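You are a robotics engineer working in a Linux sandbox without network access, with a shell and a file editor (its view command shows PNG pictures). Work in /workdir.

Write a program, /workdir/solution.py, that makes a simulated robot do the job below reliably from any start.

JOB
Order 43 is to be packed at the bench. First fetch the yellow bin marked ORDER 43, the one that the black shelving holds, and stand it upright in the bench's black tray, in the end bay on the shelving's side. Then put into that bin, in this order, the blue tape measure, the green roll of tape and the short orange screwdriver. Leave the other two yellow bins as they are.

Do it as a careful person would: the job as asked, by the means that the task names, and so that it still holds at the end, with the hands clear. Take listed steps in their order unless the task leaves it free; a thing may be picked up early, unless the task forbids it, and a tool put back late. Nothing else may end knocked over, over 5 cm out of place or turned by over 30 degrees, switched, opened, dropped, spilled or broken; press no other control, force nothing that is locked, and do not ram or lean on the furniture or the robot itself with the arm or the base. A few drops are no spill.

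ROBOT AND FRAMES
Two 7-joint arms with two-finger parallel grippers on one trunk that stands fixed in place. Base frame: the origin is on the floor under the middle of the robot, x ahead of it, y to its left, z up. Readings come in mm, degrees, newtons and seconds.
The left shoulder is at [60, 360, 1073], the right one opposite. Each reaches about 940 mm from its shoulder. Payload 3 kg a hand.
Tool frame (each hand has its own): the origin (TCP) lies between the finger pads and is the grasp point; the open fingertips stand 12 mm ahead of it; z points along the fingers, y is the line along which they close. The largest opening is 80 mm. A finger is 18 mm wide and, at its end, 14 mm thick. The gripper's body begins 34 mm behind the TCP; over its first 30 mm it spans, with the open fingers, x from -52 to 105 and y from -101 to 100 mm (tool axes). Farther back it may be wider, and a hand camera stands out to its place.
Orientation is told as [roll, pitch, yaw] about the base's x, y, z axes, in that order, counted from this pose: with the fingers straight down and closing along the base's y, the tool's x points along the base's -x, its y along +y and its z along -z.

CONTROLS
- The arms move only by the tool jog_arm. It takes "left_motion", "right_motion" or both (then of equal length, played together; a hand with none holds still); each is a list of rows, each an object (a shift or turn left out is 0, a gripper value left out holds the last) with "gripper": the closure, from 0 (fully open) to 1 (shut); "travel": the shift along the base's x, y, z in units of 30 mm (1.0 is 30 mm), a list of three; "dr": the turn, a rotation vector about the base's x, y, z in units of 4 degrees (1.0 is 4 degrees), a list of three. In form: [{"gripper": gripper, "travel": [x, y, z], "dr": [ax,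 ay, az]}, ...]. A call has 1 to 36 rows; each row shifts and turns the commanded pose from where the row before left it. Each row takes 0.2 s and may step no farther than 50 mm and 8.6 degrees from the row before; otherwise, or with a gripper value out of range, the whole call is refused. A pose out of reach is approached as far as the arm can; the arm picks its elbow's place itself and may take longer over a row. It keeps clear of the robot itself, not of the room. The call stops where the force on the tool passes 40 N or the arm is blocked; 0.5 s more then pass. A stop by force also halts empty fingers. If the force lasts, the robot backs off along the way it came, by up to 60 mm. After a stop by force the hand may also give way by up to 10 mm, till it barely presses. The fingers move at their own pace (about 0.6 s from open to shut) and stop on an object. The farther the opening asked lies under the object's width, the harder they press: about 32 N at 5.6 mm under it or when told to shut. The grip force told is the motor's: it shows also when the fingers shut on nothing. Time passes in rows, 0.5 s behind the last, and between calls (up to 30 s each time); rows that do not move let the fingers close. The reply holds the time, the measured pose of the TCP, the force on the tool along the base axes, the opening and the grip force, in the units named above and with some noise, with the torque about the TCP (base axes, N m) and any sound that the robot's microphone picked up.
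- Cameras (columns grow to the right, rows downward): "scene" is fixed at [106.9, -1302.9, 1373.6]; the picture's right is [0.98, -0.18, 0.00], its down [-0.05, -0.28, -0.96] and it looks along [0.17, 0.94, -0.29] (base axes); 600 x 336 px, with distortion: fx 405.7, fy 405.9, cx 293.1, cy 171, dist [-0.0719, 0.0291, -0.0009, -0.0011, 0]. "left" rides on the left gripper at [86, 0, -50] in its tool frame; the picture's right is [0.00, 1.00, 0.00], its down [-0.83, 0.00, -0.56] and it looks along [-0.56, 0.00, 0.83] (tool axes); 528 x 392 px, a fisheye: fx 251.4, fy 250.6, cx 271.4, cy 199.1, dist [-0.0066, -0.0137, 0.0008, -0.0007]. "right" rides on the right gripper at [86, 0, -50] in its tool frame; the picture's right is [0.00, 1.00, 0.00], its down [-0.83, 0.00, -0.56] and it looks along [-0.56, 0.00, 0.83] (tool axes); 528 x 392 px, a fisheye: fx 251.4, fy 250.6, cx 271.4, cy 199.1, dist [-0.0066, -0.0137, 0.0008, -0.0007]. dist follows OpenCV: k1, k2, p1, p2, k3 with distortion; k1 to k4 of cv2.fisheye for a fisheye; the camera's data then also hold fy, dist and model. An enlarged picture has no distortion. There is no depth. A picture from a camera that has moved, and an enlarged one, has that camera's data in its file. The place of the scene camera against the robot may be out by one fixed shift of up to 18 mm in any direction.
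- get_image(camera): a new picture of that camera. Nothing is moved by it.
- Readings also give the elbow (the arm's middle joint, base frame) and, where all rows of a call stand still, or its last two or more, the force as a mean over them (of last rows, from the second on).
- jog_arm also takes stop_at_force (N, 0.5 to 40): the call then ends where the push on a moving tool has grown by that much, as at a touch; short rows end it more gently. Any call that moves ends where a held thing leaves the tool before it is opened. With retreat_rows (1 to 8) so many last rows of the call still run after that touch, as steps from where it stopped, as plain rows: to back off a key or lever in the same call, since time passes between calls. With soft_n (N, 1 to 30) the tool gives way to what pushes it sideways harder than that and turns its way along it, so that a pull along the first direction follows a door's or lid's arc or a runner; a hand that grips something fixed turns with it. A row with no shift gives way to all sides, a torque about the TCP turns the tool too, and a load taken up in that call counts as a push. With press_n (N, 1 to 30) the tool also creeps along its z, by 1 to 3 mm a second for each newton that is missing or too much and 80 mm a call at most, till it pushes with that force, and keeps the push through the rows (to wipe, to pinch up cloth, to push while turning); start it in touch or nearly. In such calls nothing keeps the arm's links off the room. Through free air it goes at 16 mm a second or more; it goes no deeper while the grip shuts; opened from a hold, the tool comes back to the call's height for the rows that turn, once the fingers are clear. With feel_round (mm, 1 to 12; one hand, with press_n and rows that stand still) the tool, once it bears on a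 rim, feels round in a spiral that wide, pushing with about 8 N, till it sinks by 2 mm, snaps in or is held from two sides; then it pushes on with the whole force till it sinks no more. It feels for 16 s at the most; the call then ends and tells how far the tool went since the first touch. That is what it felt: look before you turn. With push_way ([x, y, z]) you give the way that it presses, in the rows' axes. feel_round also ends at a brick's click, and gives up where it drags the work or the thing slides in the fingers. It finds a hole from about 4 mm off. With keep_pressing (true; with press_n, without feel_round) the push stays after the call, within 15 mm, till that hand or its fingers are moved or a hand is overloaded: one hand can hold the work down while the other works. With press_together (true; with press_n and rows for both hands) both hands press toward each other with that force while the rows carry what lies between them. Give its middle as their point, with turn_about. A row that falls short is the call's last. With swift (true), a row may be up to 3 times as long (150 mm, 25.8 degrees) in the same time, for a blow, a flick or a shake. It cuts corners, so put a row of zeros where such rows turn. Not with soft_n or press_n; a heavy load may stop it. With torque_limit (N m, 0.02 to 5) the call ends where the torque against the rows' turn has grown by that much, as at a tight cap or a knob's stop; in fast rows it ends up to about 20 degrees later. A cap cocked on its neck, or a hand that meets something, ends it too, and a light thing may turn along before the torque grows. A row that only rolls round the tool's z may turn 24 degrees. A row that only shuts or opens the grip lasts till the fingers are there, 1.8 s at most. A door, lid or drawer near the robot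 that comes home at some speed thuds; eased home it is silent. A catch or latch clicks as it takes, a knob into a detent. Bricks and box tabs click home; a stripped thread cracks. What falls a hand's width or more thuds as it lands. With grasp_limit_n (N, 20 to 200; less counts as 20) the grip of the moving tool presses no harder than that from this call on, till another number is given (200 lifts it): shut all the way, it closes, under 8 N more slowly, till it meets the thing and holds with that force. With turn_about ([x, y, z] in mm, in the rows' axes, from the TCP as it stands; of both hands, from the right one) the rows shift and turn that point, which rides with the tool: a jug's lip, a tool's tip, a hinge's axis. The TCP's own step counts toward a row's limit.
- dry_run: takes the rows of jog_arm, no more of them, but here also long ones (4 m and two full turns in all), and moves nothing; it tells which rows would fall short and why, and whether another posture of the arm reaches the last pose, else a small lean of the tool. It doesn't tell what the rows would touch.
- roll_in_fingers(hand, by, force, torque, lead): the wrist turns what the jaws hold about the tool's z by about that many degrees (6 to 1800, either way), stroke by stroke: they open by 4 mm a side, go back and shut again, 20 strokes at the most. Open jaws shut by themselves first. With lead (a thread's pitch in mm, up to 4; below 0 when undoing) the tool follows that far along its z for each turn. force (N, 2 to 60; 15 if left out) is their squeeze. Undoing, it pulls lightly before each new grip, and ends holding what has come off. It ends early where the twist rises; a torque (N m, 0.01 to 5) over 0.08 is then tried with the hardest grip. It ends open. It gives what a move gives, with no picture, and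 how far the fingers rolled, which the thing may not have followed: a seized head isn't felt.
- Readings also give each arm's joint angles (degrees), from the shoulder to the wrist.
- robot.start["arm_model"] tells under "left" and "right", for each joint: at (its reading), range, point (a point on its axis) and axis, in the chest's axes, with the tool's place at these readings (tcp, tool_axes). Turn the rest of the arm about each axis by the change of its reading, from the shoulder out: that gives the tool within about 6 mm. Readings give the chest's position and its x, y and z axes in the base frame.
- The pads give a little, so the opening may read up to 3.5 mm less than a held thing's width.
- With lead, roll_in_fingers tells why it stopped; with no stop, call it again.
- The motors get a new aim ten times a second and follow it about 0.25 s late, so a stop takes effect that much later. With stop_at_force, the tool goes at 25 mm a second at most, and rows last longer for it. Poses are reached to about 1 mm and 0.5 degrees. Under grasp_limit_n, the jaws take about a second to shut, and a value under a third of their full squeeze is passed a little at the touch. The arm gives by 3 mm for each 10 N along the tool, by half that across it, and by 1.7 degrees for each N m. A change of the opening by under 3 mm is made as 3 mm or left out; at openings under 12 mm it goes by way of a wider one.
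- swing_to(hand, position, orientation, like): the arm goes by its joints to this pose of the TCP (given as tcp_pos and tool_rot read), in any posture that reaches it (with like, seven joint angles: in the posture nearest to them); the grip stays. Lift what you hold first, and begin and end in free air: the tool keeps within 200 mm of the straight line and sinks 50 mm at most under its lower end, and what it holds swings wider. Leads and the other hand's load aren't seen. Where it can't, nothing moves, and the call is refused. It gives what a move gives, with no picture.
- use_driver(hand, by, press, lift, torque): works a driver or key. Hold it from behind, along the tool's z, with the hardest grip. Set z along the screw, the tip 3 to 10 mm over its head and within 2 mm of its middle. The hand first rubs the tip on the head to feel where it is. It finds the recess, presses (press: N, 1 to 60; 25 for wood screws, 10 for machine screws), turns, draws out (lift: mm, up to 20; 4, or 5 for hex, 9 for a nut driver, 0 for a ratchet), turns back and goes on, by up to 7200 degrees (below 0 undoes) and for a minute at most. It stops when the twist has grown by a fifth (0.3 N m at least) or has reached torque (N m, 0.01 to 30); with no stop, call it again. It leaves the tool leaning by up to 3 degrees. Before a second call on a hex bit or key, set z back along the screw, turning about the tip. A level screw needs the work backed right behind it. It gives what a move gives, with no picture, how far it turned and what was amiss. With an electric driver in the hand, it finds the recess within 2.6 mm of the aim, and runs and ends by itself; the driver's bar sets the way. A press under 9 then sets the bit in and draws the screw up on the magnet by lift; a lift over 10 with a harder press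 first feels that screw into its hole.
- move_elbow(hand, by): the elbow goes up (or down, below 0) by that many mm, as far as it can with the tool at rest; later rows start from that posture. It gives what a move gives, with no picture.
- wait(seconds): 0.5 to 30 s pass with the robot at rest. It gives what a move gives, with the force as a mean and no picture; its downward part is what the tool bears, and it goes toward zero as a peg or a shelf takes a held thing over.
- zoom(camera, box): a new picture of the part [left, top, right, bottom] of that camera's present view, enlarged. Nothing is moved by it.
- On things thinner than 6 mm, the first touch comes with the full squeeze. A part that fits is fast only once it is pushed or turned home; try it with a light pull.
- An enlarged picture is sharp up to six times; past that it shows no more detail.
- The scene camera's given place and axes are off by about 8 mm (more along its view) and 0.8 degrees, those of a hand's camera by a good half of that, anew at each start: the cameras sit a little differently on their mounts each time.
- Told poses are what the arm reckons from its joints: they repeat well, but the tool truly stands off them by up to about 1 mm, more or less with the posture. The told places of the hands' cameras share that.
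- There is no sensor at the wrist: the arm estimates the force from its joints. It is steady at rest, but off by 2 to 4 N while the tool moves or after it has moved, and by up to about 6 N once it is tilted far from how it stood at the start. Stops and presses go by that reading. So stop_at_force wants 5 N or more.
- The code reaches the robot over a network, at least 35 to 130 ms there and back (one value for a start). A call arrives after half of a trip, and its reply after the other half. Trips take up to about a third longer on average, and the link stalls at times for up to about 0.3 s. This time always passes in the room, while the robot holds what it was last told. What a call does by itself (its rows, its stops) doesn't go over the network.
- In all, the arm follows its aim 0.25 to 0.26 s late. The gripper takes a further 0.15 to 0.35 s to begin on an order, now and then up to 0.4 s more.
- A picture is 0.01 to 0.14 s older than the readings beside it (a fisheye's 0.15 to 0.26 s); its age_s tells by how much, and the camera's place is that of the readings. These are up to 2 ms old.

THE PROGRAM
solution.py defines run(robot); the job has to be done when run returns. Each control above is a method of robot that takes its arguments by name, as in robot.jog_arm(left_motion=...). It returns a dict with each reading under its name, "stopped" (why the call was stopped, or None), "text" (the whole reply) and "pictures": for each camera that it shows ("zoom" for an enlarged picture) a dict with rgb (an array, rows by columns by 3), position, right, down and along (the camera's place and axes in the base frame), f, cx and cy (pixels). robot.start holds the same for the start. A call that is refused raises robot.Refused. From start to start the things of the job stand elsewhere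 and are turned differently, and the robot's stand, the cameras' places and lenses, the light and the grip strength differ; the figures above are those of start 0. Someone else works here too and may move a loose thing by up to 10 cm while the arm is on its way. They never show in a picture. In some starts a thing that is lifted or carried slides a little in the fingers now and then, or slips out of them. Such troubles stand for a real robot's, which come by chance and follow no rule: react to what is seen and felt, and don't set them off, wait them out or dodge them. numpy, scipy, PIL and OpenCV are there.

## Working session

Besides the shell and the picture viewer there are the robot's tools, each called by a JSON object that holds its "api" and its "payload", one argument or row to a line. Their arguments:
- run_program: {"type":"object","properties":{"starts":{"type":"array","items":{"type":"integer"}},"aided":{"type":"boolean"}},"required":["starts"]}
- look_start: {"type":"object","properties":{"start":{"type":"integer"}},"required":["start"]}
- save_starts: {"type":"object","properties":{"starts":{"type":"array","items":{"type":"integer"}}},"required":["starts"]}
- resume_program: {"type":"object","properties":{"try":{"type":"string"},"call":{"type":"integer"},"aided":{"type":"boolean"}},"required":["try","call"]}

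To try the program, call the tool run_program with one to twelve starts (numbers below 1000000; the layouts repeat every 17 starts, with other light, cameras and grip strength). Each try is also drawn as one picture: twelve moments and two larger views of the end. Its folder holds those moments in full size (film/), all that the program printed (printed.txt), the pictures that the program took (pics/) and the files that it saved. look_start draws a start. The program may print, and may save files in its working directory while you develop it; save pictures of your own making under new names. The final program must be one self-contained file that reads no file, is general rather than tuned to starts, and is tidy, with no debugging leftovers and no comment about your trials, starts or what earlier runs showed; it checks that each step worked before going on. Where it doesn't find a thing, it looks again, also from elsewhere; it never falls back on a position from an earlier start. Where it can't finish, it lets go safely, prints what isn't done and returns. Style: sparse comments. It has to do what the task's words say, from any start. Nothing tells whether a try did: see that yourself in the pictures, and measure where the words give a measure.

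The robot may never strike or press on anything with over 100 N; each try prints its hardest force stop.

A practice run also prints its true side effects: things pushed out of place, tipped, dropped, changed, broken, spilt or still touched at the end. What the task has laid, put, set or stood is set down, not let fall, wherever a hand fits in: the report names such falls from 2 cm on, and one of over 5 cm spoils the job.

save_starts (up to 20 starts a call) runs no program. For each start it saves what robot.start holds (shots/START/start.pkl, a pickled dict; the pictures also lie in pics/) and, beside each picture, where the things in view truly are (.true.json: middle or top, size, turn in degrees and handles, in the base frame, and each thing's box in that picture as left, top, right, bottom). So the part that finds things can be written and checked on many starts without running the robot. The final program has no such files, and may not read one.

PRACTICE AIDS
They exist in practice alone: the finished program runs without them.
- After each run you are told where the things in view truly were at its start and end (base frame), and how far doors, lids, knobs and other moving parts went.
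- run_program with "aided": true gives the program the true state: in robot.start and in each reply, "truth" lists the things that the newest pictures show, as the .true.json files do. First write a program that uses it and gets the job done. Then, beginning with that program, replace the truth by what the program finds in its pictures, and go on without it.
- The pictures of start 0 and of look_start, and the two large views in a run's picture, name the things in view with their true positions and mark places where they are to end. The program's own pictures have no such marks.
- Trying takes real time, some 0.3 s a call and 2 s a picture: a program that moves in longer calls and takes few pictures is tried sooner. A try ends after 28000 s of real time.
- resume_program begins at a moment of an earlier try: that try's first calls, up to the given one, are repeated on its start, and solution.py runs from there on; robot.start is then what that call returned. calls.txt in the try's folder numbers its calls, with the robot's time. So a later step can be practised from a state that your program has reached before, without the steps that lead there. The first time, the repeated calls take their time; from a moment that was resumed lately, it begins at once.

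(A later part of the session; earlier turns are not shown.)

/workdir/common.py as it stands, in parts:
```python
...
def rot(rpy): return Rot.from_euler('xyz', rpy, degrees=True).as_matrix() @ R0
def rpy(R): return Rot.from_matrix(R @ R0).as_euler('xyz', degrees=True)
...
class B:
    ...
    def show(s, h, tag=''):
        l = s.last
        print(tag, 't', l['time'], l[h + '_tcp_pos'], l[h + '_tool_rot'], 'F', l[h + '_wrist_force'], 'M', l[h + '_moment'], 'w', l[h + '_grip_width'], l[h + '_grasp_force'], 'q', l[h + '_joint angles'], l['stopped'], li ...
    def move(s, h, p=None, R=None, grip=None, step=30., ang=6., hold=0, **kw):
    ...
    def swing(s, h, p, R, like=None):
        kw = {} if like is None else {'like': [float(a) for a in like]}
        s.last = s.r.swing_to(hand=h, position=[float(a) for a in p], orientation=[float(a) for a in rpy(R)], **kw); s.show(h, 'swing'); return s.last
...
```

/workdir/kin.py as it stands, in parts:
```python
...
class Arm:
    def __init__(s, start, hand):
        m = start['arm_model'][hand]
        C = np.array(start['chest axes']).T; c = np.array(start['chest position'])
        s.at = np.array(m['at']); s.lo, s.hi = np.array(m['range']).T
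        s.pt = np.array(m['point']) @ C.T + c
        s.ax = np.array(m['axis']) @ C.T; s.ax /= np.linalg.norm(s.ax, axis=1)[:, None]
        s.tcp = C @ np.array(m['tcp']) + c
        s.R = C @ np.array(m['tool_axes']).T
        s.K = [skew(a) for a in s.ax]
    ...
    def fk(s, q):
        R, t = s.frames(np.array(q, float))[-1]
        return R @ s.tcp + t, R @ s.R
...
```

```bash
cd /workdir; cat ex.py; echo ------; cat fitin.py; echo ------; cat ov.py; echo -----; cat mont.py; echo ----; cat fam.py; ls runs; cat shots/0/pics/000_left.true.json
```

```text
def run(robot):
    b = B(robot); log = []
    def shot(h, targets):
        r = robot.get_image(camera=h); pic = r['pictures'][h]
        log.append((b.pose(h), pic, r.get('truth'), 'full'))
        for n, P, w in targets:
            log.append((b.pose(h), b.zoom(h, P, w, pic), None, n))
    T = {t['name']: t for t in robot.start['truth']}
    tm = np.array(T['tape measure']['centre']); sd = np.array(T['stubby screwdriver']['centre']); ro = np.array(T['insulating tape']['centre'])
    b.move('left', [400, 330, 1300], rot([0, 0, 0]))
    b.move('right', [350, -450, 1480], rot([0, 0, 0]))
    b.move('right', [470, -150, 1200], rot([0, 0, 0]))
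    shot('right', [])
    b.move('right', [470, -100, 1150], rot([0, 0, 90]))
    shot('right', [])
    b.move('right', [430, -50, 1200], rot([0, 0, -80]))
    shot('right', [])
    for yaw, pitch, d in ((-70, 0, 130), (-70, -20, 130), (20, 34, 120), (20, 0, 130), (65, 0, 120), (110, 34, 110), (110, -20, 170), (155, 0, 130), (200, 0, 130), (200, 34, 110)):
        R = rv([0, 0, yaw]) @ rv([0, pitch, 0]) @ R0
        view = R @ np.array([-.56, 0, .83])
        p = tm - view * (d + 110) - R @ np.array([86, 0, -50])
        p[2] = max(p[2], 1010)
        b.move('right', p, R)
        shot('right', [('tm', tm, 65), ('sd', sd, 65)])
    pickle.dump(log, open('views.pkl', 'wb'))
------
import numpy as np
from scipy.spatial.transform import Rotation as Rot
from scipy.optimize import minimize, differential_evolution
def boxpts(lo,hi,step=7):
    g=[np.linspace(a,b,max(2,int(np.ceil((b-a)/step))+1)) for a,b in zip(lo,hi)]
    P=np.stack(np.meshgrid(*g),-1).reshape(-1,3)
    on=((np.abs(P-lo)<1e-6)|(np.abs(P-hi)<1e-6)).sum(1)>=1
    return P[on]
body=boxpts([-1,-102,-108],[1,102,-34],8); body=boxpts([-20,-102,-108],[20,102,-34],8); body[:,0]*=(17+(-34-body[:,2])/74*7)/20
c,s=np.cos(np.radians(34)),np.sin(np.radians(34))
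cube=boxpts([-13,-13,0],[13,13,26]); cube=np.array([86,0,-50])+cube[:,:1]*[c,0,s]+cube[:,1:2]*[0,1,0]+cube[:,2:]*[s,0,-c]
a=np.linspace(0,2*np.pi,24,endpoint=False)
wrist=np.array([[44*np.cos(t),44*np.sin(t),z] for t in a for z in range(-112,-200,-10)])
bar=np.array([[30+50*t,0,-92+24*t+5] for t in np.linspace(0,1,10)])
hand=np.vstack([body,cube,wrist,bar,boxpts([-52,-18,-81],[-31,18,-44]),boxpts([-10,40,-34],[10,60,12]),boxpts([-10,-60,-34],[10,-40,12])])
# bin: x forward, y lateral, z up
B=[([-134,-71,0],[134,71,4]),([-134,-71,0],[-118,71,127]),([100,-71,0],[134,71,25]),([128,-71,0],[134,71,70])]
for sg in(1,-1):
    for lo,hi,h,f in((59,71,60,134),(61,71,120,130),(68,71,127,125)):
        B.append(([-134,min(sg*lo,sg*hi),0],[f,max(sg*lo,sg*hi),h]))
LO=np.array([b[0] for b in B]);HI=np.array([b[1] for b in B])
def dist(P):
    q=np.maximum(LO-P[:,None],P[:,None]-HI)
    return (np.linalg.norm(np.maximum(q,0),axis=2)+np.minimum(q.max(2),0)).min()
def clear(x,r):
    R=Rot.from_euler('yxz',x[3:],degrees=True).as_matrix()@np.diag([-1,1,-1.])
    d=dist(hand@R.T+x[:3])
    return min(d,58.5-abs(x[1])-r,x[0]+118-r,125-x[0]-r)
if __name__=='__main__':
  for r,m in((31,3),(31,5),(22,5)):
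    for seed in range(2):
      o=differential_evolution(lambda x:x[2]+20*max(0,m-clear(x,r)),[(-90,110),(-30,30),(10,90),(-60,60),(-40,40),(-180,0)],seed=seed,popsize=12,maxiter=120,tol=1e-3,polish=False)
      print(r,m,o.x.round(1),round(clear(o.x,r),1),flush=True)
------
from lib import *
import itertools
def cam(p,c):
    A=axes(p); q=dict(p); q['position']=p['position']+c[:3]@A
    q['right'],q['down'],q['along']=Rot.from_rotvec(np.radians(c[3:6])).as_matrix().T@A
    return q
def drawbox(im,p,lo,hi,k=1,col=(0,0,255)):
    C=np.array(list(itertools.product(*zip(lo,hi))),float)
    for i in range(8):
        for j in range(i):
            if (C[i]!=C[j]).sum()==1:
                P=C[i]+np.linspace(0,1,30)[:,None]*(C[j]-C[i]); P=P[(P-p['position'])@p['along']>20]
                if len(P)>1: cv2.polylines(im,[np.round((project(p,P)+.5)*k-.5).astype(np.int32)],False,col,1)
if __name__=='__main__':
    c=np.array([0,.88,2.66,0,.52,-.04]); O=np.array([433,-306,0])
    BX=[((395,-130,826),(490,45,1185)),((350,-115,826),(400,-35,1000)),((310,-85,826),(360,-35,880)),((168,-66,826),(243,70,836)),((-160,690,826),(250,1100,930))]
    out=[]
    for f,cc in [('runs/004_start4/pics/029_right.png',c),('runs/004_start4/pics/033_right.png',c),('runs/004_start4/pics/026_right.png',c),('shots/4/pics/000_left.png',c*0),('shots/8/pics/000_scene.png',c*0),('shots/14/pics/000_scene.png',c*0)]:
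        p=cam(loadpic(f),cc); k=1.7 if 'scene' not in f else 1.5
        im=cv2.resize((255*(p['rgb'][:,:,::-1]/255.)**.6).astype(np.uint8),None,fx=k,fy=k,interpolation=cv2.INTER_CUBIC)
        for lo,hi in BX: drawbox(im,p,O+lo,O+hi,k)
        M=np.zeros((667,900,3),np.uint8); M[:im.shape[0],:im.shape[1]]=im; out.append(M)
    cv2.imwrite('pics/a.png',np.vstack([np.hstack(out[i:i+2]) for i in (0,2,4)])[:1840])
-----
import sys, cv2, numpy as np
def mont(out, cols, files, scale=1.0):
    ims=[cv2.imread(f) for f in files]
    ims=[cv2.resize(i,None,fx=scale,fy=scale,interpolation=cv2.INTER_CUBIC if scale>1 else cv2.INTER_AREA) for i in ims]
    h=max(i.shape[0] for i in ims); w=max(i.shape[1] for i in ims)
    rows=(len(ims)+cols-1)//cols
    M=np.zeros((rows*h,cols*w,3),np.uint8)
    for k,i in enumerate(ims):
        M[k//cols*h:k//cols*h+i.shape[0],k%cols*w:k%cols*w+i.shape[1]]=i
        cv2.putText(M,files[k].split('/')[-1][:-4],(k%cols*w+3,k//cols*h+12),0,0.4,(0,255,255),1)
    cv2.imwrite(out,M)
if __name__=='__main__':
    mont(sys.argv[1],int(sys.argv[2]),sys.argv[4:],float(sys.argv[3]))
----
from simik import *
from common import rv
rng=np.random.default_rng(0)
def ik(A,q,p1,R1,it=80):
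    q=np.array(q,float)
    for k in range(it):
        p,R,J=jac(A,q); e=np.r_[(p1-p)/1000,Rot.from_matrix(R1@R.T).as_rotvec()]
        if np.abs(e).max()<1e-4: return q
        d=np.degrees(J.T@np.linalg.solve(J@J.T+1e-4*np.eye(6),e)); q=np.clip(q+d*min(1,20/np.abs(d).max()),A.lo,A.hi)
def family(A,p,R,n=150):
    S=[]
    for i in range(n):
        q=ik(A,rng.uniform(A.lo,A.hi),np.array(p,float),R)
        if q is not None: S.append(q)
    return sorted(S,key=lambda q:q[4])
if __name__=='__main__':
    d=pickle.load(open('shots/4/start.pkl','rb')); A=Arm(d,'right')
    for name,p,R in [('shelf',[120,-706,1115],rv([-8,0,0])@rot([0,0,0])),('bay',[315,-306,931],rv([0,0,90])@rv([-8,0,0])@rot([0,0,0]))]:
        print(name)
        last=None
        for q in family(A,p,R,300):
            if abs(q[2])<100 and (last is None or np.abs(q-last).max()>10):
                print(q,'margin',min((q-A.lo).min(),(A.hi-q).min()).round(), 'elbow',A.joints(q)[0][3],'wrist',A.joints(q)[0][4]); last=q
002_start1
002_start4
003_start4
004_start4
005_start4
006_start6
{"time_s": 0.0, "things": [{"name": "parts bin", "centre": [170.0, -783.0, 1061.0], "size": [142.0, 269.0, 127.0], "yaw": -179.0, "tilt": 0, "foot_top_z": [998.0, 1125.0]}, {"name": "right tray bay", "top": [483.0, -256.0, 814.0], "size": [158.0, 326.0], "yaw": -90.0}, {"name": "tape measure", "centre": [889.0, -117.0, 859.0], "size": [72.0, 32.0, 67.0], "yaw": 85.0, "tilt": 1, "foot_top_z": [826.0, 893.0], "box": [234, 251, 258, 274]}, {"name": "yellow bin", "top": [170.0, -769.0, 1002.0], "size": [117.0, 210.0], "yaw": -179.0}, {"name": "insulating tape", "centre": [837.0, 17.0, 835.0], "size": [62.0, 62.0, 19.0], "yaw": -8.0, "tilt": 0, "foot_top_z": [826.0, 845.0], "box": [281, 235, 302, 254]}, {"name": "stubby screwdriver",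 "centre": [721.0, 172.0, 842.0], "size": [95.0, 36.0, 33.0], "yaw": -127.0, "tilt": 0, "foot_top_z": [826.0, 859.0], "handles": [[736.0, 193.0, 842.0]], "box": [338, 203, 363, 226]}]}
```

View /workdir/start0/pics/000_scene.png

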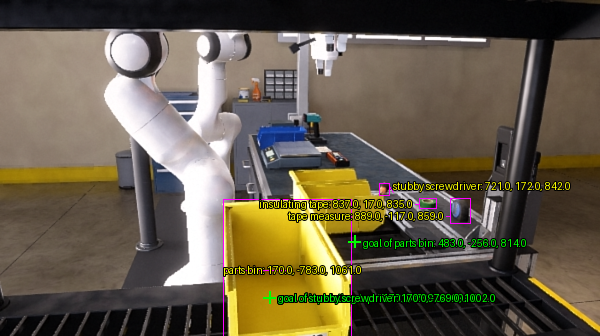

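```bash
cd /workdir; ls runs/006_start6/pics | head -50; python3 - <<'E'
import pickle,json,numpy as np
for s in range(17):
    d=pickle.load(open(f'shots/{s}/start.pkl','rb'))
    T={}
    for c in ('scene','left','right'):
        for t in json.load(open(f'shots/{s}/pics/000_{c}.true.json'))['things']:
            T.setdefault(t['name'],t)
    bay=np.array(T['right tray bay']['top'])
    o=f"{s:2d} bay {bay[:2]}"
    for n in ('tape measure','insulating tape','stubby screwdriver'):
        if n in T: o+=f" | {n[:4]} {np.array(T[n]['centre'])[:2]} rel {np.array(T[n]['centre'])[:2]-bay[:2]} {T[n]['yaw']:.0f}"
    print(o)
E
```

```text
000_left.json
000_left.png
000_right.json
000_right.png
000_scene.json
000_scene.png
005_right.json
005_right.png
008_right.json
008_right.png
011_right.json
011_right.png
013_right.json
013_right.png
014_zoom.json
014_zoom.png
015_zoom.json
015_zoom.png
017_right.json
017_right.png
018_zoom.json
018_zoom.png
019_zoom.json
019_zoom.png
022_right.json
022_right.png
023_zoom.json
023_zoom.png
024_zoom.json
024_zoom.png
026_right.json
026_right.png
027_zoom.json
027_zoom.png
028_zoom.json
028_zoom.png
031_right.json
031_right.png
032_zoom.json
032_zoom.png
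033_zoom.json
033_zoom.png
035_right.json
035_right.png
036_zoom.json
036_zoom.png
037_zoom.json
037_zoom.png
040_right.json
040_right.png
 0 bay [ 483. -256.] | tape [ 889. -117.] rel [406. 139.] 85 | insu [837.  17.] rel [354. 273.] -8 | stub [721. 172.] rel [238. 428.] -127
 1 bay [ 483. -256.] | tape [ 906. -148.] rel [423. 108.] 177 | insu [ 816. -205.] rel [333.  51.] 103 | stub [730. -87.] rel [247. 169.] -109
 2 bay [ 433. -306.] | tape [771. -76.] rel [338. 230.] -138 | insu [832. 111.] rel [399. 417.] -86 | stub [637.  53.] rel [204. 359.] -7
 3 bay [ 433. -306.] | tape [812.  28.] rel [379. 334.] 2 | insu [803. -66.] rel [370. 240.] 115 | stub [864. 145.] rel [431. 451.] -135
 4 bay [ 433. -306.] | tape [643. -29.] rel [210. 277.] 28 | insu [877. -63.] rel [444. 243.] -63 | stub [831.  67.] rel [398. 373.] 41
 5 bay [ 433. -306.] | tape [ 889. -129.] rel [456. 177.] -168 | insu [905. 129.] rel [472. 435.] 24 | stub [810. -50.] rel [377. 256.] 81
 6 bay [ 433. -306.] | tape [ 650. -190.] rel [217. 116.] -160 | insu [832. -19.] rel [399. 287.] 136 | stub [647. -47.] rel [214. 259.] -127
 7 bay [ 483. -256.] | tape [ 681. -127.] rel [198. 129.] 40 | insu [725.  10.] rel [242. 266.] 47 | stub [911. -83.] rel [428. 173.] -16
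 8 bay [ 433. -306.] | tape [801. -51.] rel [368. 255.] -85 | insu [667.  98.] rel [234. 404.] 62 | stub [870.  24.] rel [437. 330.] -116
 9 bay [ 433. -306.] | tape [ 843. -157.] rel [410. 149.] 104 | insu [690. -61.] rel [257. 245.] -9 | stub [882.  35.] rel [449. 341.] -110
10 bay [ 433. -306.] | tape [ 698. -236.] rel [265.  70.] -84 | insu [665.  45.] rel [232. 351.] 119 | stub [887. -19.] rel [454. 287.] 58
11 bay [ 433. -306.] | tape [ 728. -198.] rel [295. 108.] -177 | insu [692.  29.] rel [259. 335.] 5 | stub [861.  45.] rel [428. 351.] 141
12 bay [ 433. -306.] | tape [ 856. -219.] rel [423.  87.] 92 | insu [867.  23.] rel [434. 329.] -178 | stub [697. -58.] rel [264. 248.] 60
13 bay [ 433. -256.] | tape [ 709. -161.] rel [276.  95.] 28 | insu [839. 179.] rel [406. 435.] 117 | stub [898.  23.] rel [465. 279.] 156
14 bay [ 433. -306.] | tape [755.  -7.] rel [322. 299.] 28 | insu [868. -71.] rel [435. 235.] -98 | stub [747. -80.] rel [314. 226.] -6
15 bay [ 433. -306.] | tape [ 631. -190.] rel [198. 116.] -148 | insu [677. -27.] rel [244. 279.] -33 | stub [863. -83.] rel [430. 223.] 120
16 bay [ 483. -256.] | tape [ 687. -150.] rel [204. 106.] 103 | insu [882. 179.] rel [399. 435.] 3 | stub [681.  -3.] rel [198. 253.] 98
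```

```bash
cd /workdir; P=runs/006_start6/pics; python3 mont.py pics/a.png 3 1 $P/005_right.png $P/008_right.png $P/011_right.png $P/013_right.png $P/022_right.png $P/035_right.png; python3 mont.py pics/b.png 5 0.6 $(ls $P/*zoom.png)
```

```text
(no output)
```

View /workdir/pics/a.png

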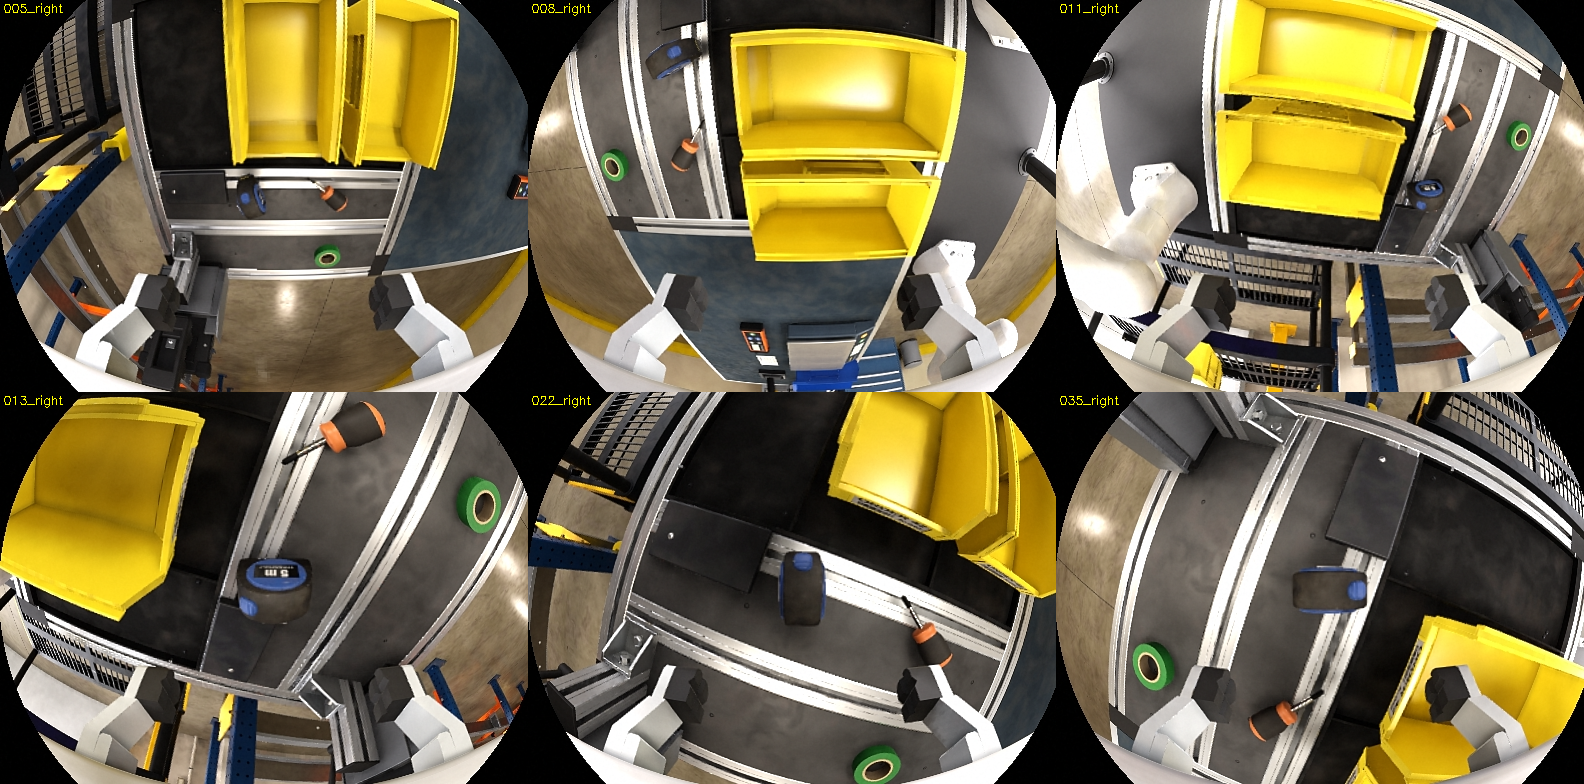

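View /workdir/pics/b.png

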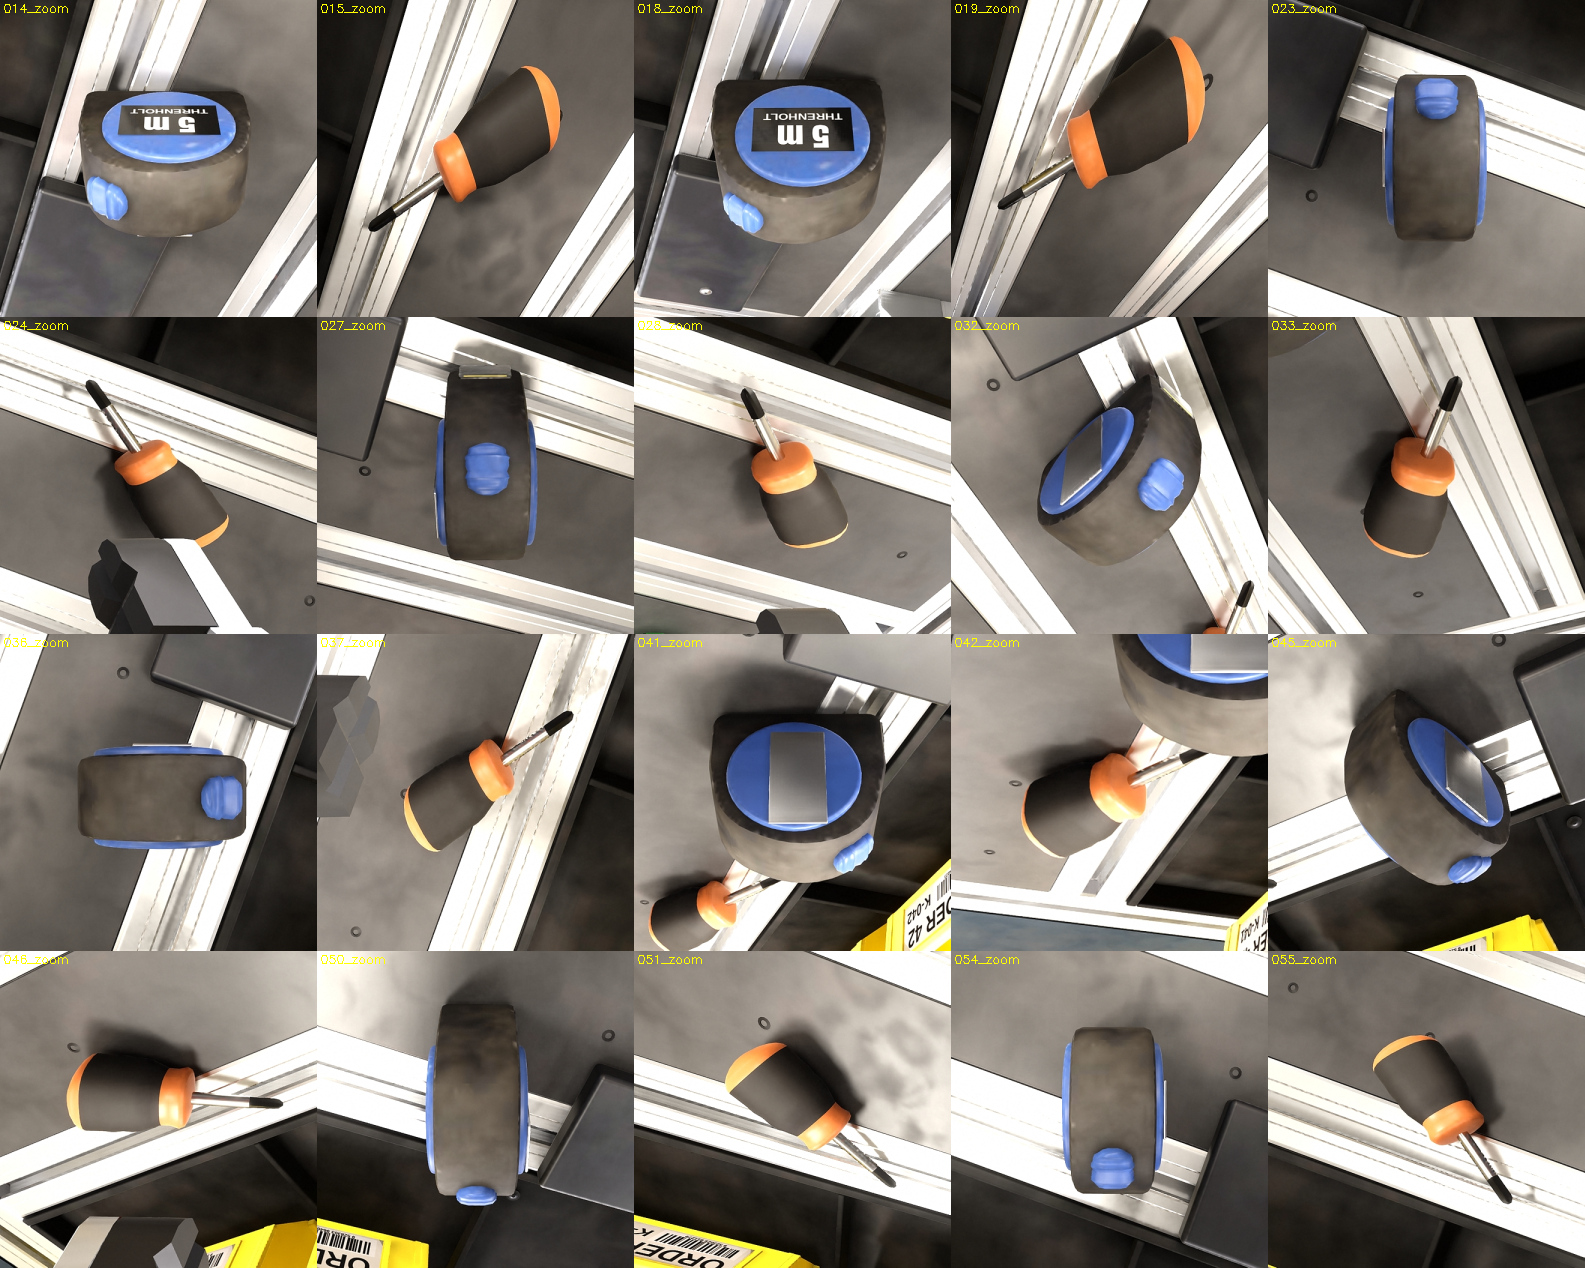

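```bash
cd /workdir; cat > ex.py <<'E'
def run(robot):
    b = B(robot); A = Arm(robot.start, 'right')
    b.move('left', [400, 330, 1300], rot([0, 0, 0]))
    b.move('right', [350, -450, 1400], rot([0, 0, 0]))
    for q in ([0, -20, 0, 100, 0, 80, 0], [10, -20, 0, 100, 0, 80, 0], [10, -20, 0, 100, 0, 80, 100], [40, 10, -30, 80, 20, 90, -150], [-30, -30, 40, 90, 20, 90, -150], [-30, -30, 40, 90, 20, 90, 100], [0, -20, 0, 100, 0, 80, 0]):
        q = np.array(q, float); p, R = A.fk(q)
        print('want', q, p.round(), rpy(R).round())
        if p[2] < 1150: continue
        try:
            r = b.swing('right', p, R, q); print(r['text'][:260].replace('\n', ' | '))
        except robot.Refused as e: print('refused', e)
    b.last = robot.move_elbow(hand='right', by=-40); b.show('right', 'elbow'); print(b.last['text'][:300])
E
cat common.py kin.py ex.py > solution.py; python3 - <<'E'
import pickle,numpy as np
from kin import *
from common import *
d=pickle.load(open('shots/4/start.pkl','rb')); A=Arm(d,'right')
for q in ([0, -20, 0, 100, 0, 80, 0], [10, -20, 0, 100, 0, 80, 0], [10, -20, 0, 100, 0, 80, 100], [40, 10, -30, 80, 20, 90, -150], [-30, -30, 40, 90, 20, 90, -150]):
    p,R=A.fk(q); print(p.round(),rpy(R).round())
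print(d['arm_model']['right'])
E
```

```text
[ 547. -360. 1382.] [ -0. -20.  -0.]
[ 539. -276. 1382.] [ -0. -20.  10.]
[ 539. -276. 1382.] [ 20.   3. -89.]
[ 638. -165. 1265.] [-14.  -6. 161.]
[ 462. -118. 1439.] [-11.  20. 162.]
{'at': [1.91, -40.36, -4.08, 109.52, -2.85, 110.71, -2.31], 'range': [[-164.0, 164.0], [-99.0, 99.0], [-164.0, 164.0], [6.0, 174.0], [-164.0, 164.0], [-33.0, 179.0], [-209.0, 119.0]], 'point': [[60.0, -360.0, 0.0], [60.0, -360.0, 0.0], [-144.5, -366.8, 240.8], [-81.6, -370.6, 294.1], [247.9, -387.3, 507.1], [247.9, -387.3, 507.1], [335.9, -390.8, 400.2]], 'axis': [[0.0, 0.0, 1.0], [-0.0333, 0.9994, 0.0], [-0.6472, -0.0215, 0.762], [0.021, 0.9987, 0.0461], [0.9345, -0.036, 0.3541], [0.0387, 0.9993, -0.0005], [0.0006, -0.0005, -1.0]], 'slides': [False, False, False, False, False, False, False], 'tcp': [335.9, -390.9, 300.2], 'tool_axes': [[-1.0, -0.0016, -0.0006], [-0.0016, 1.0, -0.0005], [0.0006, -0.0005, -1.0]]}
```

{"api": "run_program", "payload": {
  "starts": [4],
  "aided": true
}}

```text
start 4: the program ran to its end; ended at 32 s after 10 calls; force stops 0; side effects: none; picture: runs/007_start4/film.png
truly, at the start (base frame, mm): parts bin middle [120.0, -833.0, 1061.0], turned -179.0 degrees; right tray bay top [433.0, -306.0, 814.0], turned -90.0 degrees; tape measure middle [643.0, -29.0, 859.0], turned 28.0 degrees; insulating tape middle [877.0, -63.0, 835.0], turned -63.0 degrees; stubby screwdriver middle [831.0, 67.0, 842.0], turned 41.0 degrees
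truly, at the end (base frame, mm): parts bin middle [120.0, -833.0, 1061.0], turned -179.0 degrees; right tray bay top [433.0, -306.0, 814.0], turned -90.0 degrees; tape measure middle [643.0, -29.0, 859.0], turned 28.0 degrees; insulating tape middle [877.0, -63.0, 835.0], turned -63.0 degrees; stubby screwdriver middle [831.0, 67.0, 842.0], turned 41.0 degrees; tablet power key middle [894.0, -383.0, 1108.0], slid to -0.0 (shut 0.0, open 2.0)
truly, parts that move: tablet power key slides from 0 (shut) to 2 (open) mm: -0 at the start, -0 to -0 on the way, -0 at the end
165. 1265.] [-14.  -6. 161.]
swing t 17.1 [638.3, -165.5, 1264.4] [-13.9, -6.3, 161.6] F [1.2, 0.0, -0.2] M [0.12, 0.19, 0.03] w 80.1 0.0 q [37.2, 9.7, -26.8, 80.2, 19.5, 89.7, -149.9] None []
time: 17.1 | left_tcp_pos: [400.0, 330.1, 1299.2] | left_tool_rot: [-0.1, 0.0, 0.0] | left_wrist_force: [-0.1, -0.6, -0.5] | left_moment: [0.05, 0.16, -0.07] | left_grip_width: 80.1 | left_grasp_force: 0.1 | left_joint angles: [34.1, -38.6, -18.0, 118.5, -11.2, 98.5, 18.2] | 
want [ -30.  -30.   40.   90.   20.   90. -150.] [ 462. -118. 1439.] [-11.  20. 162.]
swing t 19.8 [462.1, -117.9, 1439.3] [-11.4, 19.2, 162.1] F [-1.5, 0.5, -0.7] M [0.0, -0.21, -0.04] w 80.1 0.1 q [-28.1, -28.9, 39.2, 89.8, 18.8, 89.9, -149.1] None []
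time: 19.8 | left_tcp_pos: [400.0, 330.2, 1299.2] | left_tool_rot: [-0.1, 0.0, 0.0] | left_wrist_force: [1.3, -0.6, -0.9] | left_moment: [0.16, 0.08, -0.18] | left_grip_width: 80.1 | left_grasp_force: 0.0 | left_joint angles: [34.1, -38.6, -18.0, 118.5, -11.2, 98.5, 18.2] | l
want [-30. -30.  40.  90.  20.  90. 100.] [ 462. -118. 1439.] [ 22.   3. -85.]
swing t 26.5 [461.8, -117.9, 1439.3] [22.1, 3.2, -85.3] F [1.5, -0.6, -1.4] M [0.04, 0.13, 0.04] w 80.1 0.1 q [-29.8, -29.7, 40.1, 89.8, 19.5, 90.2, 100.1] None []
time: 26.5 | left_tcp_pos: [400.0, 330.0, 1299.2] | left_tool_rot: [-0.1, 0.0, 0.0] | left_wrist_force: [1.7, 0.7, -1.3] | left_moment: [-0.2, 0.38, -0.07] | left_grip_width: 80.1 | left_grasp_force: 0.0 | left_joint angles: [34.1, -38.6, -18.0, 118.5, -11.2, 98.5, 18.2] | le
want [  0. -20.   0. 100.   0.  80.   0.] [ 547. -360. 1382.] [ -0. -20.  -0.]
swing t 29.8 [546.4, -360.4, 1381.2] [0.1, -20.0, 0.1] F [0.1, 0.1, -0.7] M [0.02, 0.03, 0.03] w 80.1 0.0 q [-1.2, -20.1, 0.9, 100.2, 0.5, 79.9, -0.5] None []
time: 29.8 | left_tcp_pos: [400.0, 330.1, 1299.3] | left_tool_rot: [-0.1, 0.0, 0.0] | left_wrist_force: [0.9, -0.3, -1.9] | left_moment: [0.18, 0.25, -0.05] | left_grip_width: 80.1 | left_grasp_force: 0.2 | left_joint angles: [34.1, -38.6, -18.0, 118.5, -11.2, 98.5, 18.2] | l
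elbow t 32.2 [546.7, -360.3, 1381.6] [0.0, -20.1, 0.0] F [0.7, 0.5, -0.9] M [-0.02, 0.05, 0.07] w 80.1 0.2 q [74.6, -37.5, -45.5, 97.9, -36.0, 90.1, 25.1] None []
time: 32.2
left_tcp_pos: [400.1, 330.2, 1299.3]
left_tool_rot: [-0.1, 0.0, 0.0]
left_wrist_force: [1.8, 0.2, -1.8]
left_moment: [0.13, 0.28, -0.02]
left_grip_width: 80.1
left_grasp_force: 0.1
left_joint angles: [34.1, -38.6, -18.0, 118.5, -11.2, 98.5, 18.2]
left_elbow: [-37.9, 457.1, 1369.2]
right_t
```

```bash
cd /workdir; grep -E "^(swing|want|refused)" runs/007_start4/printed.txt | cut -c1-190; cat runs/007_start4/calls.txt | cut -c1-150; ls runs/007_start4 runs/007_start4/film
```

```text
want [  0. -20.   0. 100.   0.  80.   0.] [ 547. -360. 1382.] [ -0. -20.  -0.]
swing t 6.0 [547.0, -360.0, 1381.6] [0.0, -19.5, -0.1] F [0.0, -0.8, -0.2] M [0.14, 0.0, 0.03] w 80.1 0.1 q [0.8, -19.6, -0.6, 99.5, -0.4, 80.6, 0.4] None []
want [ 10. -20.   0. 100.   0.  80.   0.] [ 539. -276. 1382.] [ -0. -20.  10.]
swing t 7.3 [538.9, -275.5, 1381.3] [-0.3, -20.0, 10.2] F [0.3, 0.1, -0.5] M [0.12, 0.19, 0.02] w 80.1 0.0 q [9.3, -20.1, 0.6, 100.2, 0.0, 79.9, -0.2] None []
want [ 10. -20.   0. 100.   0.  80. 100.] [ 539. -276. 1382.] [ 20.   3. -89.]
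swing t 10.5 [539.3, -275.3, 1381.6] [19.5, 3.4, -89.6] F [0.6, 0.4, -0.7] M [0.07, 0.04, -0.04] w 80.1 0.0 q [7.7, -19.8, 1.8, 99.8, 0.7, 80.3, 99.7] None []
want [  40.   10.  -30.   80.   20.   90. -150.] [ 638. -165. 1265.] [-14.  -6. 161.]
swing t 17.1 [638.3, -165.5, 1264.4] [-13.9, -6.3, 161.6] F [1.2, 0.0, -0.2] M [0.12, 0.19, 0.03] w 80.1 0.0 q [37.2, 9.7, -26.8, 80.2, 19.5, 89.7, -149.9] None []
want [ -30.  -30.   40.   90.   20.   90. -150.] [ 462. -118. 1439.] [-11.  20. 162.]
swing t 19.8 [462.1, -117.9, 1439.3] [-11.4, 19.2, 162.1] F [-1.5, 0.5, -0.7] M [0.0, -0.21, -0.04] w 80.1 0.1 q [-28.1, -28.9, 39.2, 89.8, 18.8, 89.9, -149.1] None []
want [-30. -30.  40.  90.  20.  90. 100.] [ 462. -118. 1439.] [ 22.   3. -85.]
swing t 26.5 [461.8, -117.9, 1439.3] [22.1, 3.2, -85.3] F [1.5, -0.6, -1.4] M [0.04, 0.13, 0.04] w 80.1 0.1 q [-29.8, -29.7, 40.1, 89.8, 19.5, 90.2, 100.1] None []
want [  0. -20.   0. 100.   0.  80.   0.] [ 547. -360. 1382.] [ -0. -20.  -0.]
swing t 29.8 [546.4, -360.4, 1381.2] [0.1, -20.0, 0.1] F [0.1, 0.1, -0.7] M [0.02, 0.03, 0.03] w 80.1 0.0 q [-1.2, -20.1, 0.9, 100.2, 0.5, 79.9, -0.5] None []
1 3.2 s jog_arm
2 4.4 s jog_arm
3 6.0 s swing_to
4 7.3 s swing_to
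5 10.5 s swing_to
6 17.1 s swing_to
7 19.8 s swing_to
8 26.5 s swing_to
9 29.8 s swing_to
10 32.2 s move_elbow
runs/007_start4:
calls.txt
film
film.png
pics
printed.txt
solution.py

runs/007_start4/film:
00_0s.png
01_0s.png
02_6s.png
03_6s.png
04_17s.png
05_17s.png
06_26s.png
07_26s.png
08_32s.png
09_32s.png
10_32s.png
11_32s.png
```

```bash
mkdir -p /workdir/src; cd /workdir/src; cat > a_geo.py <<'E'
"""Packs order 43: fetches its bin from the shelving into the tray and fills it. Units: mm and degrees."""
import itertools
from dataclasses import dataclass

import cv2
import numpy as np
from scipy.spatial.transform import Rotation

DECK, TRAY, SHELF = 826., 814., 998.
DOWN = np.diag([-1., 1., -1.])
UP = np.array([0., 0., 1.])
OTHER = {'left': 'right', 'right': 'left'}


class Trouble(Exception):
    """A step that did not work."""


# ---------------------------------------------------------------- geometry

def turn(yaw=0., pitch=0., roll=0.):
    angles = np.stack(np.broadcast_arrays(pitch, roll, yaw), -1)
    return Rotation.from_euler('yxz', angles, degrees=True).as_matrix()


def pose(position=(0., 0., 0.), axes=np.eye(3)):
    position = np.asarray(position, float)
    T = np.zeros(np.broadcast_shapes(position.shape[:-1], axes.shape[:-2]) + (4, 4))
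    T[..., :3, :3], T[..., :3, 3], T[..., 3, 3] = axes, position, 1
    return T


def tool_pose(position, yaw=0., pitch=0., roll=0.):
    """Fingers down; a positive pitch raises the camera's side."""
    return pose(position, turn(yaw, pitch, roll) @ DOWN)


def shifted(T, by):
    return pose(by) @ T


def backed(T, by):
    return T @ pose([0, 0, -by])


def placed(T, points):
    return np.asarray(points, float) @ T[..., :3, :3].swapaxes(-1, -2) + T[..., None, :3, 3]


def heading(T):
    return np.degrees(np.arctan2(T[..., 1, 0], T[..., 0, 0]))


def wrapped(angle):
    return (angle + 180) % 360 - 180


def rotation_between(A, B):
    return Rotation.from_matrix(B[..., :3, :3] @ A[..., :3, :3].swapaxes(-1, -2)).as_rotvec(degrees=True)


def distance(A, B):
    return np.linalg.norm(A[..., :3, 3] - B[..., :3, 3], axis=-1)


def grid(*values):
    return np.array(list(itertools.product(*values)), float).T


def beads(a, b, radius, pitch=None):
    """A row of balls [x, y, z, radius] from a to b."""
    count = int(np.ceil(np.linalg.norm(np.subtract(b, a)) / (pitch or 1.4 * radius))) + 1
    return np.c_[np.linspace(a, b, count), np.full(count, radius)]


def circle(radius, count=20):
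    angle = np.linspace(0, 2 * np.pi, count, endpoint=False)
    return radius * np.c_[np.cos(angle), np.sin(angle)]


def balls_at(T, balls):
    centres = placed(T, balls[:, :3])
    return np.concatenate([centres, np.broadcast_to(balls[:, 3:], centres.shape[:-1] + (1,))], -1)


def boxes_at(T, corners):
    return [(np.linalg.inv(T @ pose(np.add(a, b) / 2)), np.abs(np.subtract(b, a)) / 2) for a, b in corners]


def box_gaps(balls, boxes):
    """The distance of each ball from the nearest box."""
    points = np.ascontiguousarray(balls[..., :3].reshape(-1, 3).T, np.float32)
    nearest = np.full(points.shape[1], 1e3, np.float32)
    for inverse, half in boxes:
        inverse = inverse.astype(np.float32)
        out = np.abs(inverse[:3, :3] @ points + inverse[:3, 3:]) - half[:, None].astype(np.float32)
        nearest = np.minimum(nearest, np.sqrt((np.maximum(out, 0) ** 2).sum(0)) + np.minimum(out.max(0), 0))
    return nearest.reshape(balls.shape[:-1]) - balls[..., 3]


def ball_gaps(balls, others):
    """The distance of each ball from the nearest of the others."""
    nearest = np.full(balls.shape[:-1], 1e3, np.float32)
    x, y, z = np.moveaxis(balls[..., :3], -1, 0).astype(np.float32)
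    for a, b, c, radius in np.asarray(others, np.float32):
        nearest = np.minimum(nearest, np.sqrt((x - a) ** 2 + (y - b) ** 2 + (z - c) ** 2) - radius)
    return nearest - balls[..., 3]


E
cat > c_arm.py <<'E'
# ---------------------------------------------------------------- the arms

# link, then a ball about the shoulder with all joints at zero
LINK_BALLS = np.array([
    (0, 0, -60, 0, 60), (0, 0, 0, -120, 62), (0, 0, 0, -180, 62),
    (1, 0, 65, 0, 60), (1, 0, 25, 70, 58), (1, 0, 0, 120, 58), (1, 0, 0, 170, 58),
    (2, 0, 0, 216, 58), (2, 25, 25, 265, 55), (2, 82, 60, 316, 54), (2, 82, 20, 316, 54),
    (3, 82, -20, 316, 54), (3, 82, -60, 316, 54), (3, 30, -25, 365, 55), (3, 0, 0, 411, 57),
    (4, 0, 0, 460, 56), (4, 0, 10, 495, 48), (4, 0, 52, 530, 40), (4, 0, 80, 570, 32), (4, 0, 88, 610, 32),
    (4, 0, 92, 650, 34), (4, 0, 82, 700, 48), (4, 0, 35, 700, 50),
    (5, 0, -9, 700, 50), (5, -45, 0, 690, 48), (5, -88, 0, 662, 46), (5, -88, 0, 705, 46), (5, -88, 0, 740, 46)])
PALM_BALLS = np.vstack(
    [beads((0, -84, -54), (0, 84, -54), 18), beads((0, -78, -86), (0, 78, -86), 23),
     beads((0, 0, -140), (0, 0, -170), 45, 30), beads((34, 0, -118), (-34, 0, -118), 10, 68),
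     beads((30, 0, -95), (78, 0, -75), 6), beads((-45, 0, -51), (-45, 0, -74), 8), [(93, 0, -60, 16)],
     [(x, y, z, 5) for x, z in ((95, -49), (82, -58), (104, -62), (91, -71)) for y in (-8, 8)]]
    + [beads((x, -96, -40), (x, 96, -40), 6, 24) for x in (-11, 11)])
NO_BALLS = np.zeros((0, 4))


def finger_balls(opening):
    one = np.array([(-3, 7, 5, 7), (3, 7, 5, 7), (0, 10, -8, 10), (0, 12, -24, 11)]) + [0, opening / 2, 0, 0]
    return np.vstack([one, one * [1, -1, 1, 1]])


def hand_balls(opening):
    return np.vstack([finger_balls(opening), PALM_BALLS])


class Arm:
    """Kinematics of one arm, for many postures at once."""

    def __init__(self, start, hand):
        model = start['arm_model'][hand]
        chest = pose(start['chest position'], np.array(start['chest axes']).T)
        self.at = np.array(model['at'])
        self.low, self.high = np.array(model['range']).T + [[8, 8, 8, 29, 8, 8, 6], [-8, -8, -8, -8, -8, -6, -6]]
        self.points = placed(chest, model['point'])
        self.axes = np.array(model['axis']) @ chest[:3, :3].T
        self.axes /= np.linalg.norm(self.axes, axis=1, keepdims=True)
        self.twists = np.zeros((7, 4, 4))
        self.twists[:, :3, :3] = np.cross(np.eye(3), self.axes[:, None])
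        self.twists[:, :3, 3] = np.cross(self.points, self.axes)
        self.tool = chest @ pose(model['tcp'], Rotation.from_matrix(np.array(model['tool_axes']).T).as_matrix())
        self.shoulder = self.points[0]
        self.links = LINK_BALLS[:, 0]
        at_zero = np.linalg.inv(self.frames(np.zeros(7)))[self.links]
        self.link_points = placed(at_zero, (self.shoulder + LINK_BALLS[:, 1:4])[:, None])

    def frames(self, q):
        angle = np.radians(q - self.at)[..., None, None]
        steps = np.eye(4) + np.sin(angle) * self.twists + (1 - np.cos(angle)) * (self.twists @ self.twists)
        for i in range(1, 7):
            steps[..., i, :, :] = steps[..., i - 1, :, :] @ steps[..., i, :, :]
        return steps

    def pose(self, q):
        return self.frames(q)[..., 6, :, :] @ self.tool

    def balls(self, q):
        centres = placed(self.frames(q)[..., self.links, :, :], self.link_points)[..., 0, :]
        return np.concatenate([centres, np.broadcast_to(LINK_BALLS[:, 4:], centres.shape[:-1] + (1,))], -1)

    def solve(self, q, goals, rounds=30):
        """The postures nearest to q that reach the goals, and whether they do."""
        for _ in range(rounds):
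            F = self.frames(q)
            T = F[:, 6] @ self.tool
            axes = (F[..., :3, :3] @ self.axes[..., None])[..., 0]
            levers = T[:, None, :3, 3] - placed(F, self.points[:, None])[:, :, 0]
            Jt = np.concatenate([np.cross(axes, levers) / 1000, axes], -1)
            miss = np.c_[(goals - T)[..., :3, 3] / 1000, np.radians(rotation_between(T, goals))]
            step = np.degrees(Jt @ np.linalg.solve(Jt.swapaxes(1, 2) @ Jt + 1e-4 * np.eye(6), miss[..., None]))[..., 0]
            longest = np.abs(step).max(1, keepdims=True)
            q = np.clip(q + step * 15 / np.maximum(longest, 15), self.low, self.high)
            if longest.max() < .02:
                break
        T = self.pose(q)
        return q, (distance(T, goals) < .5) & (np.linalg.norm(rotation_between(T, goals), axis=-1) < .3)

    def postures(self, goals, swivels=(0, -40, 40)):
        """Elbow-up postures for the goals, with the index of the goal that each one reaches."""
        index = np.repeat(np.arange(len(goals)), len(swivels))
        goals, swivel = goals[index], np.tile(swivels, len(index) // len(swivels))
        wrist = backed(goals, 210)[:, :3, 3] - self.shoulder
        far = np.hypot(wrist[:, 0], wrist[:, 1])
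        q = np.zeros((len(goals), 7))
        q[:, 0], q[:, 2] = np.degrees(np.arctan2(wrist[:, 1], wrist[:, 0])) - swivel, swivel
        q[:, 1] = np.interp(far, [300, 800], [-30, 70]) - np.degrees(np.arctan2(wrist[:, 2], far))
        q[:, 3] = np.interp(far, [300, 600, 800], [160, 105, 45])
        q[:, 5] = np.minimum(q[:, 1] + q[:, 3], 165)
        local = self.pose(q)[:, :3, :3].swapaxes(1, 2) @ goals[:, :3, :3]
        middle = (self.low[6] + self.high[6]) / 2
        q[:, 6] = middle + wrapped(heading(local) * np.sign(self.axes[6] @ self.tool[:3, 2]) - middle)
        q, good = self.solve(np.clip(q, self.low, self.high), goals)
        return q[good], index[good]

    def follow(self, q, goals, steps=3):
        """The postures on the straight way from q to the goals, and whether the way can be gone."""
        first = self.pose(q)
        swing = rotation_between(first, goals)
        way, good = [q], np.ones(len(q), bool)
        for part in np.linspace(0, 1, steps + 1)[1:]:
            axes = Rotation.from_rotvec(part * swing, degrees=True).as_matrix() @ first[:, :3, :3]
            q, reached = self.solve(q, pose((first + part * (goals - first))[:, :3, 3], axes), 8)
            way.append(q)
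            good &= reached
        return np.stack(way, 1), good

    def strain(self, q):
        """A cost for postures near the joints' ends or with the elbow turned aside."""
        room = np.minimum(q - self.low, self.high - q)
        return (np.maximum(12 - room, 0) ** 2).sum(-1) / 30 + (q[..., 2] / 40) ** 2 + (q[..., 4] / 80) ** 2


E
cd /workdir; cat src/a_geo.py src/c_arm.py > t_arm.py; python3 - <<'E'
import pickle,time,numpy as np
from t_arm import *
import kin
np.set_printoptions(precision=1,suppress=True,linewidth=200)
d=pickle.load(open('shots/4/start.pkl','rb'))
for h in ('right','left'):
    A=Arm(d,h); K=kin.Arm(d,h); q=np.array([20,30,-10,90,15,120,-60.])
    print(A.pose(q)[:3,3],K.fk(q)[0],np.abs(A.balls(q)-kin.balls(K,q)).max(), len(PALM_BALLS))
    yaw,pitch,r=grid(range(0,360,15),range(-20,51,10),[0])
    for P in ([700,-100,845],[880,47,845],[440,-326,860]):
        t=time.time(); G=tool_pose(P,yaw,pitch,r); q,i=A.postures(G); print(h,P,len(G),len(set(i)),len(q),time.time()-t, q[np.argmin(A.strain(q))] if len(q) else None)
E
```

```text
[ 512.8 -216.2 1009.9] [ 512.8 -216.2 1009.9] 9.094947017729282e-13 57
right [700, -100, 845] 192 174 482 0.18281030654907227 [  20.8   54.3    1.1   65.8    1.4   79.8 -173.9]
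right [880, 47, 845] 192 0 0 0.16826367378234863 None
right [440, -326, 860] 192 173 506 0.17717552185058594 [  5.5   0.9  -0.5 153.    1.5  36.1   3.7]
[ 512.8  215.6 1010. ] [ 512.8  215.6 1010. ] 9.094947017729282e-13 57
left [700, -100, 845] 192 94 244 0.17309927940368652 [35.7 54.4  0.2 71.1 -1.7 44.5  6.9]
left [880, 47, 845] 192 10 15 0.16871047019958496 [  22.2   70.1   -2.    50.2   -3.2   30.  -170.7]
left [440, -326, 860] 192 81 218 0.18180251121520996 [62.3 52.3 -1.2 72.5 -2.7 45.6 18.4]
```

```bash
cd /workdir; python3 - <<'E'
s=open('src/c_arm.py').read()
s=s.replace("q[:, 0], q[:, 2] = np.degrees(np.arctan2(wrist[:, 1], wrist[:, 0])) - swivel, swivel","q[:, 0] = np.degrees(np.arctan2(wrist[:, 1], wrist[:, 0])) * np.sign(self.axes[0, 2]) - swivel\n        q[:, 2] = swivel")
open('src/c_arm.py','w').write(s)
E
cat src/a_geo.py src/c_arm.py > t_arm.py; python3 - <<'E'
import pickle,time,numpy as np
from t_arm import *
np.set_printoptions(precision=1,suppress=True,linewidth=200)
d=pickle.load(open('shots/4/start.pkl','rb'))
print(d['arm_model']['left']['range'],np.round(d['arm_model']['left']['axis'],1).tolist())
for h in ('right','left'):
    A=Arm(d,h)
    yaw,pitch,r=grid(range(0,360,15),range(-20,51,10),[0])
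    for P in ([700,-100,845],[880,47,845],[440,-326,860],[120,-706,1116]):
        t=time.time(); G=tool_pose(P,yaw,pitch,r); q,i=A.postures(G); print(h,P,len(G),len(set(i)),len(q),time.time()-t, q[np.argmin(A.strain(q))] if len(q) else None)
E
```

```text
[[-164.0, 164.0], [-99.0, 99.0], [-164.0, 164.0], [6.0, 174.0], [-164.0, 164.0], [-33.0, 179.0], [-209.0, 119.0]] [[0.0, 0.0, -1.0], [0.7, 0.7, 0.0], [0.1, -0.1, -1.0], [0.8, 0.6, 0.0], [-0.6, 0.8, -0.3], [0.8, 0.6, 0.0], [-0.0, 0.0, 1.0]]
right [700, -100, 845] 192 174 482 0.18842291831970215 [  20.8   54.3    1.1   65.8    1.4   79.8 -173.9]
right [880, 47, 845] 192 0 0 0.18648576736450195 None
right [440, -326, 860] 192 173 506 0.18137121200561523 [  5.5   0.9  -0.5 153.    1.5  36.1   3.7]
right [120, -706, 1116] 192 182 521 0.17884492874145508 [-80.1 -37.4  -0.  147.    0.   70.4 -95.2]
left [700, -100, 845] 192 115 324 0.18426060676574707 [35.9 62.6 -0.4 53.3  0.4 64.1 95.6]
left [880, 47, 845] 192 16 30 0.1819150447845459 [  21.    67.5   -1.1   59.9  -12.7   13.  -162.7]
left [440, -326, 860] 192 119 334 0.18032431602478027 [61.1 59.8 -0.1 56.1  0.1 64.1 91. ]
left [120, -706, 1116] 192 0 0 0.18302392959594727 None
```

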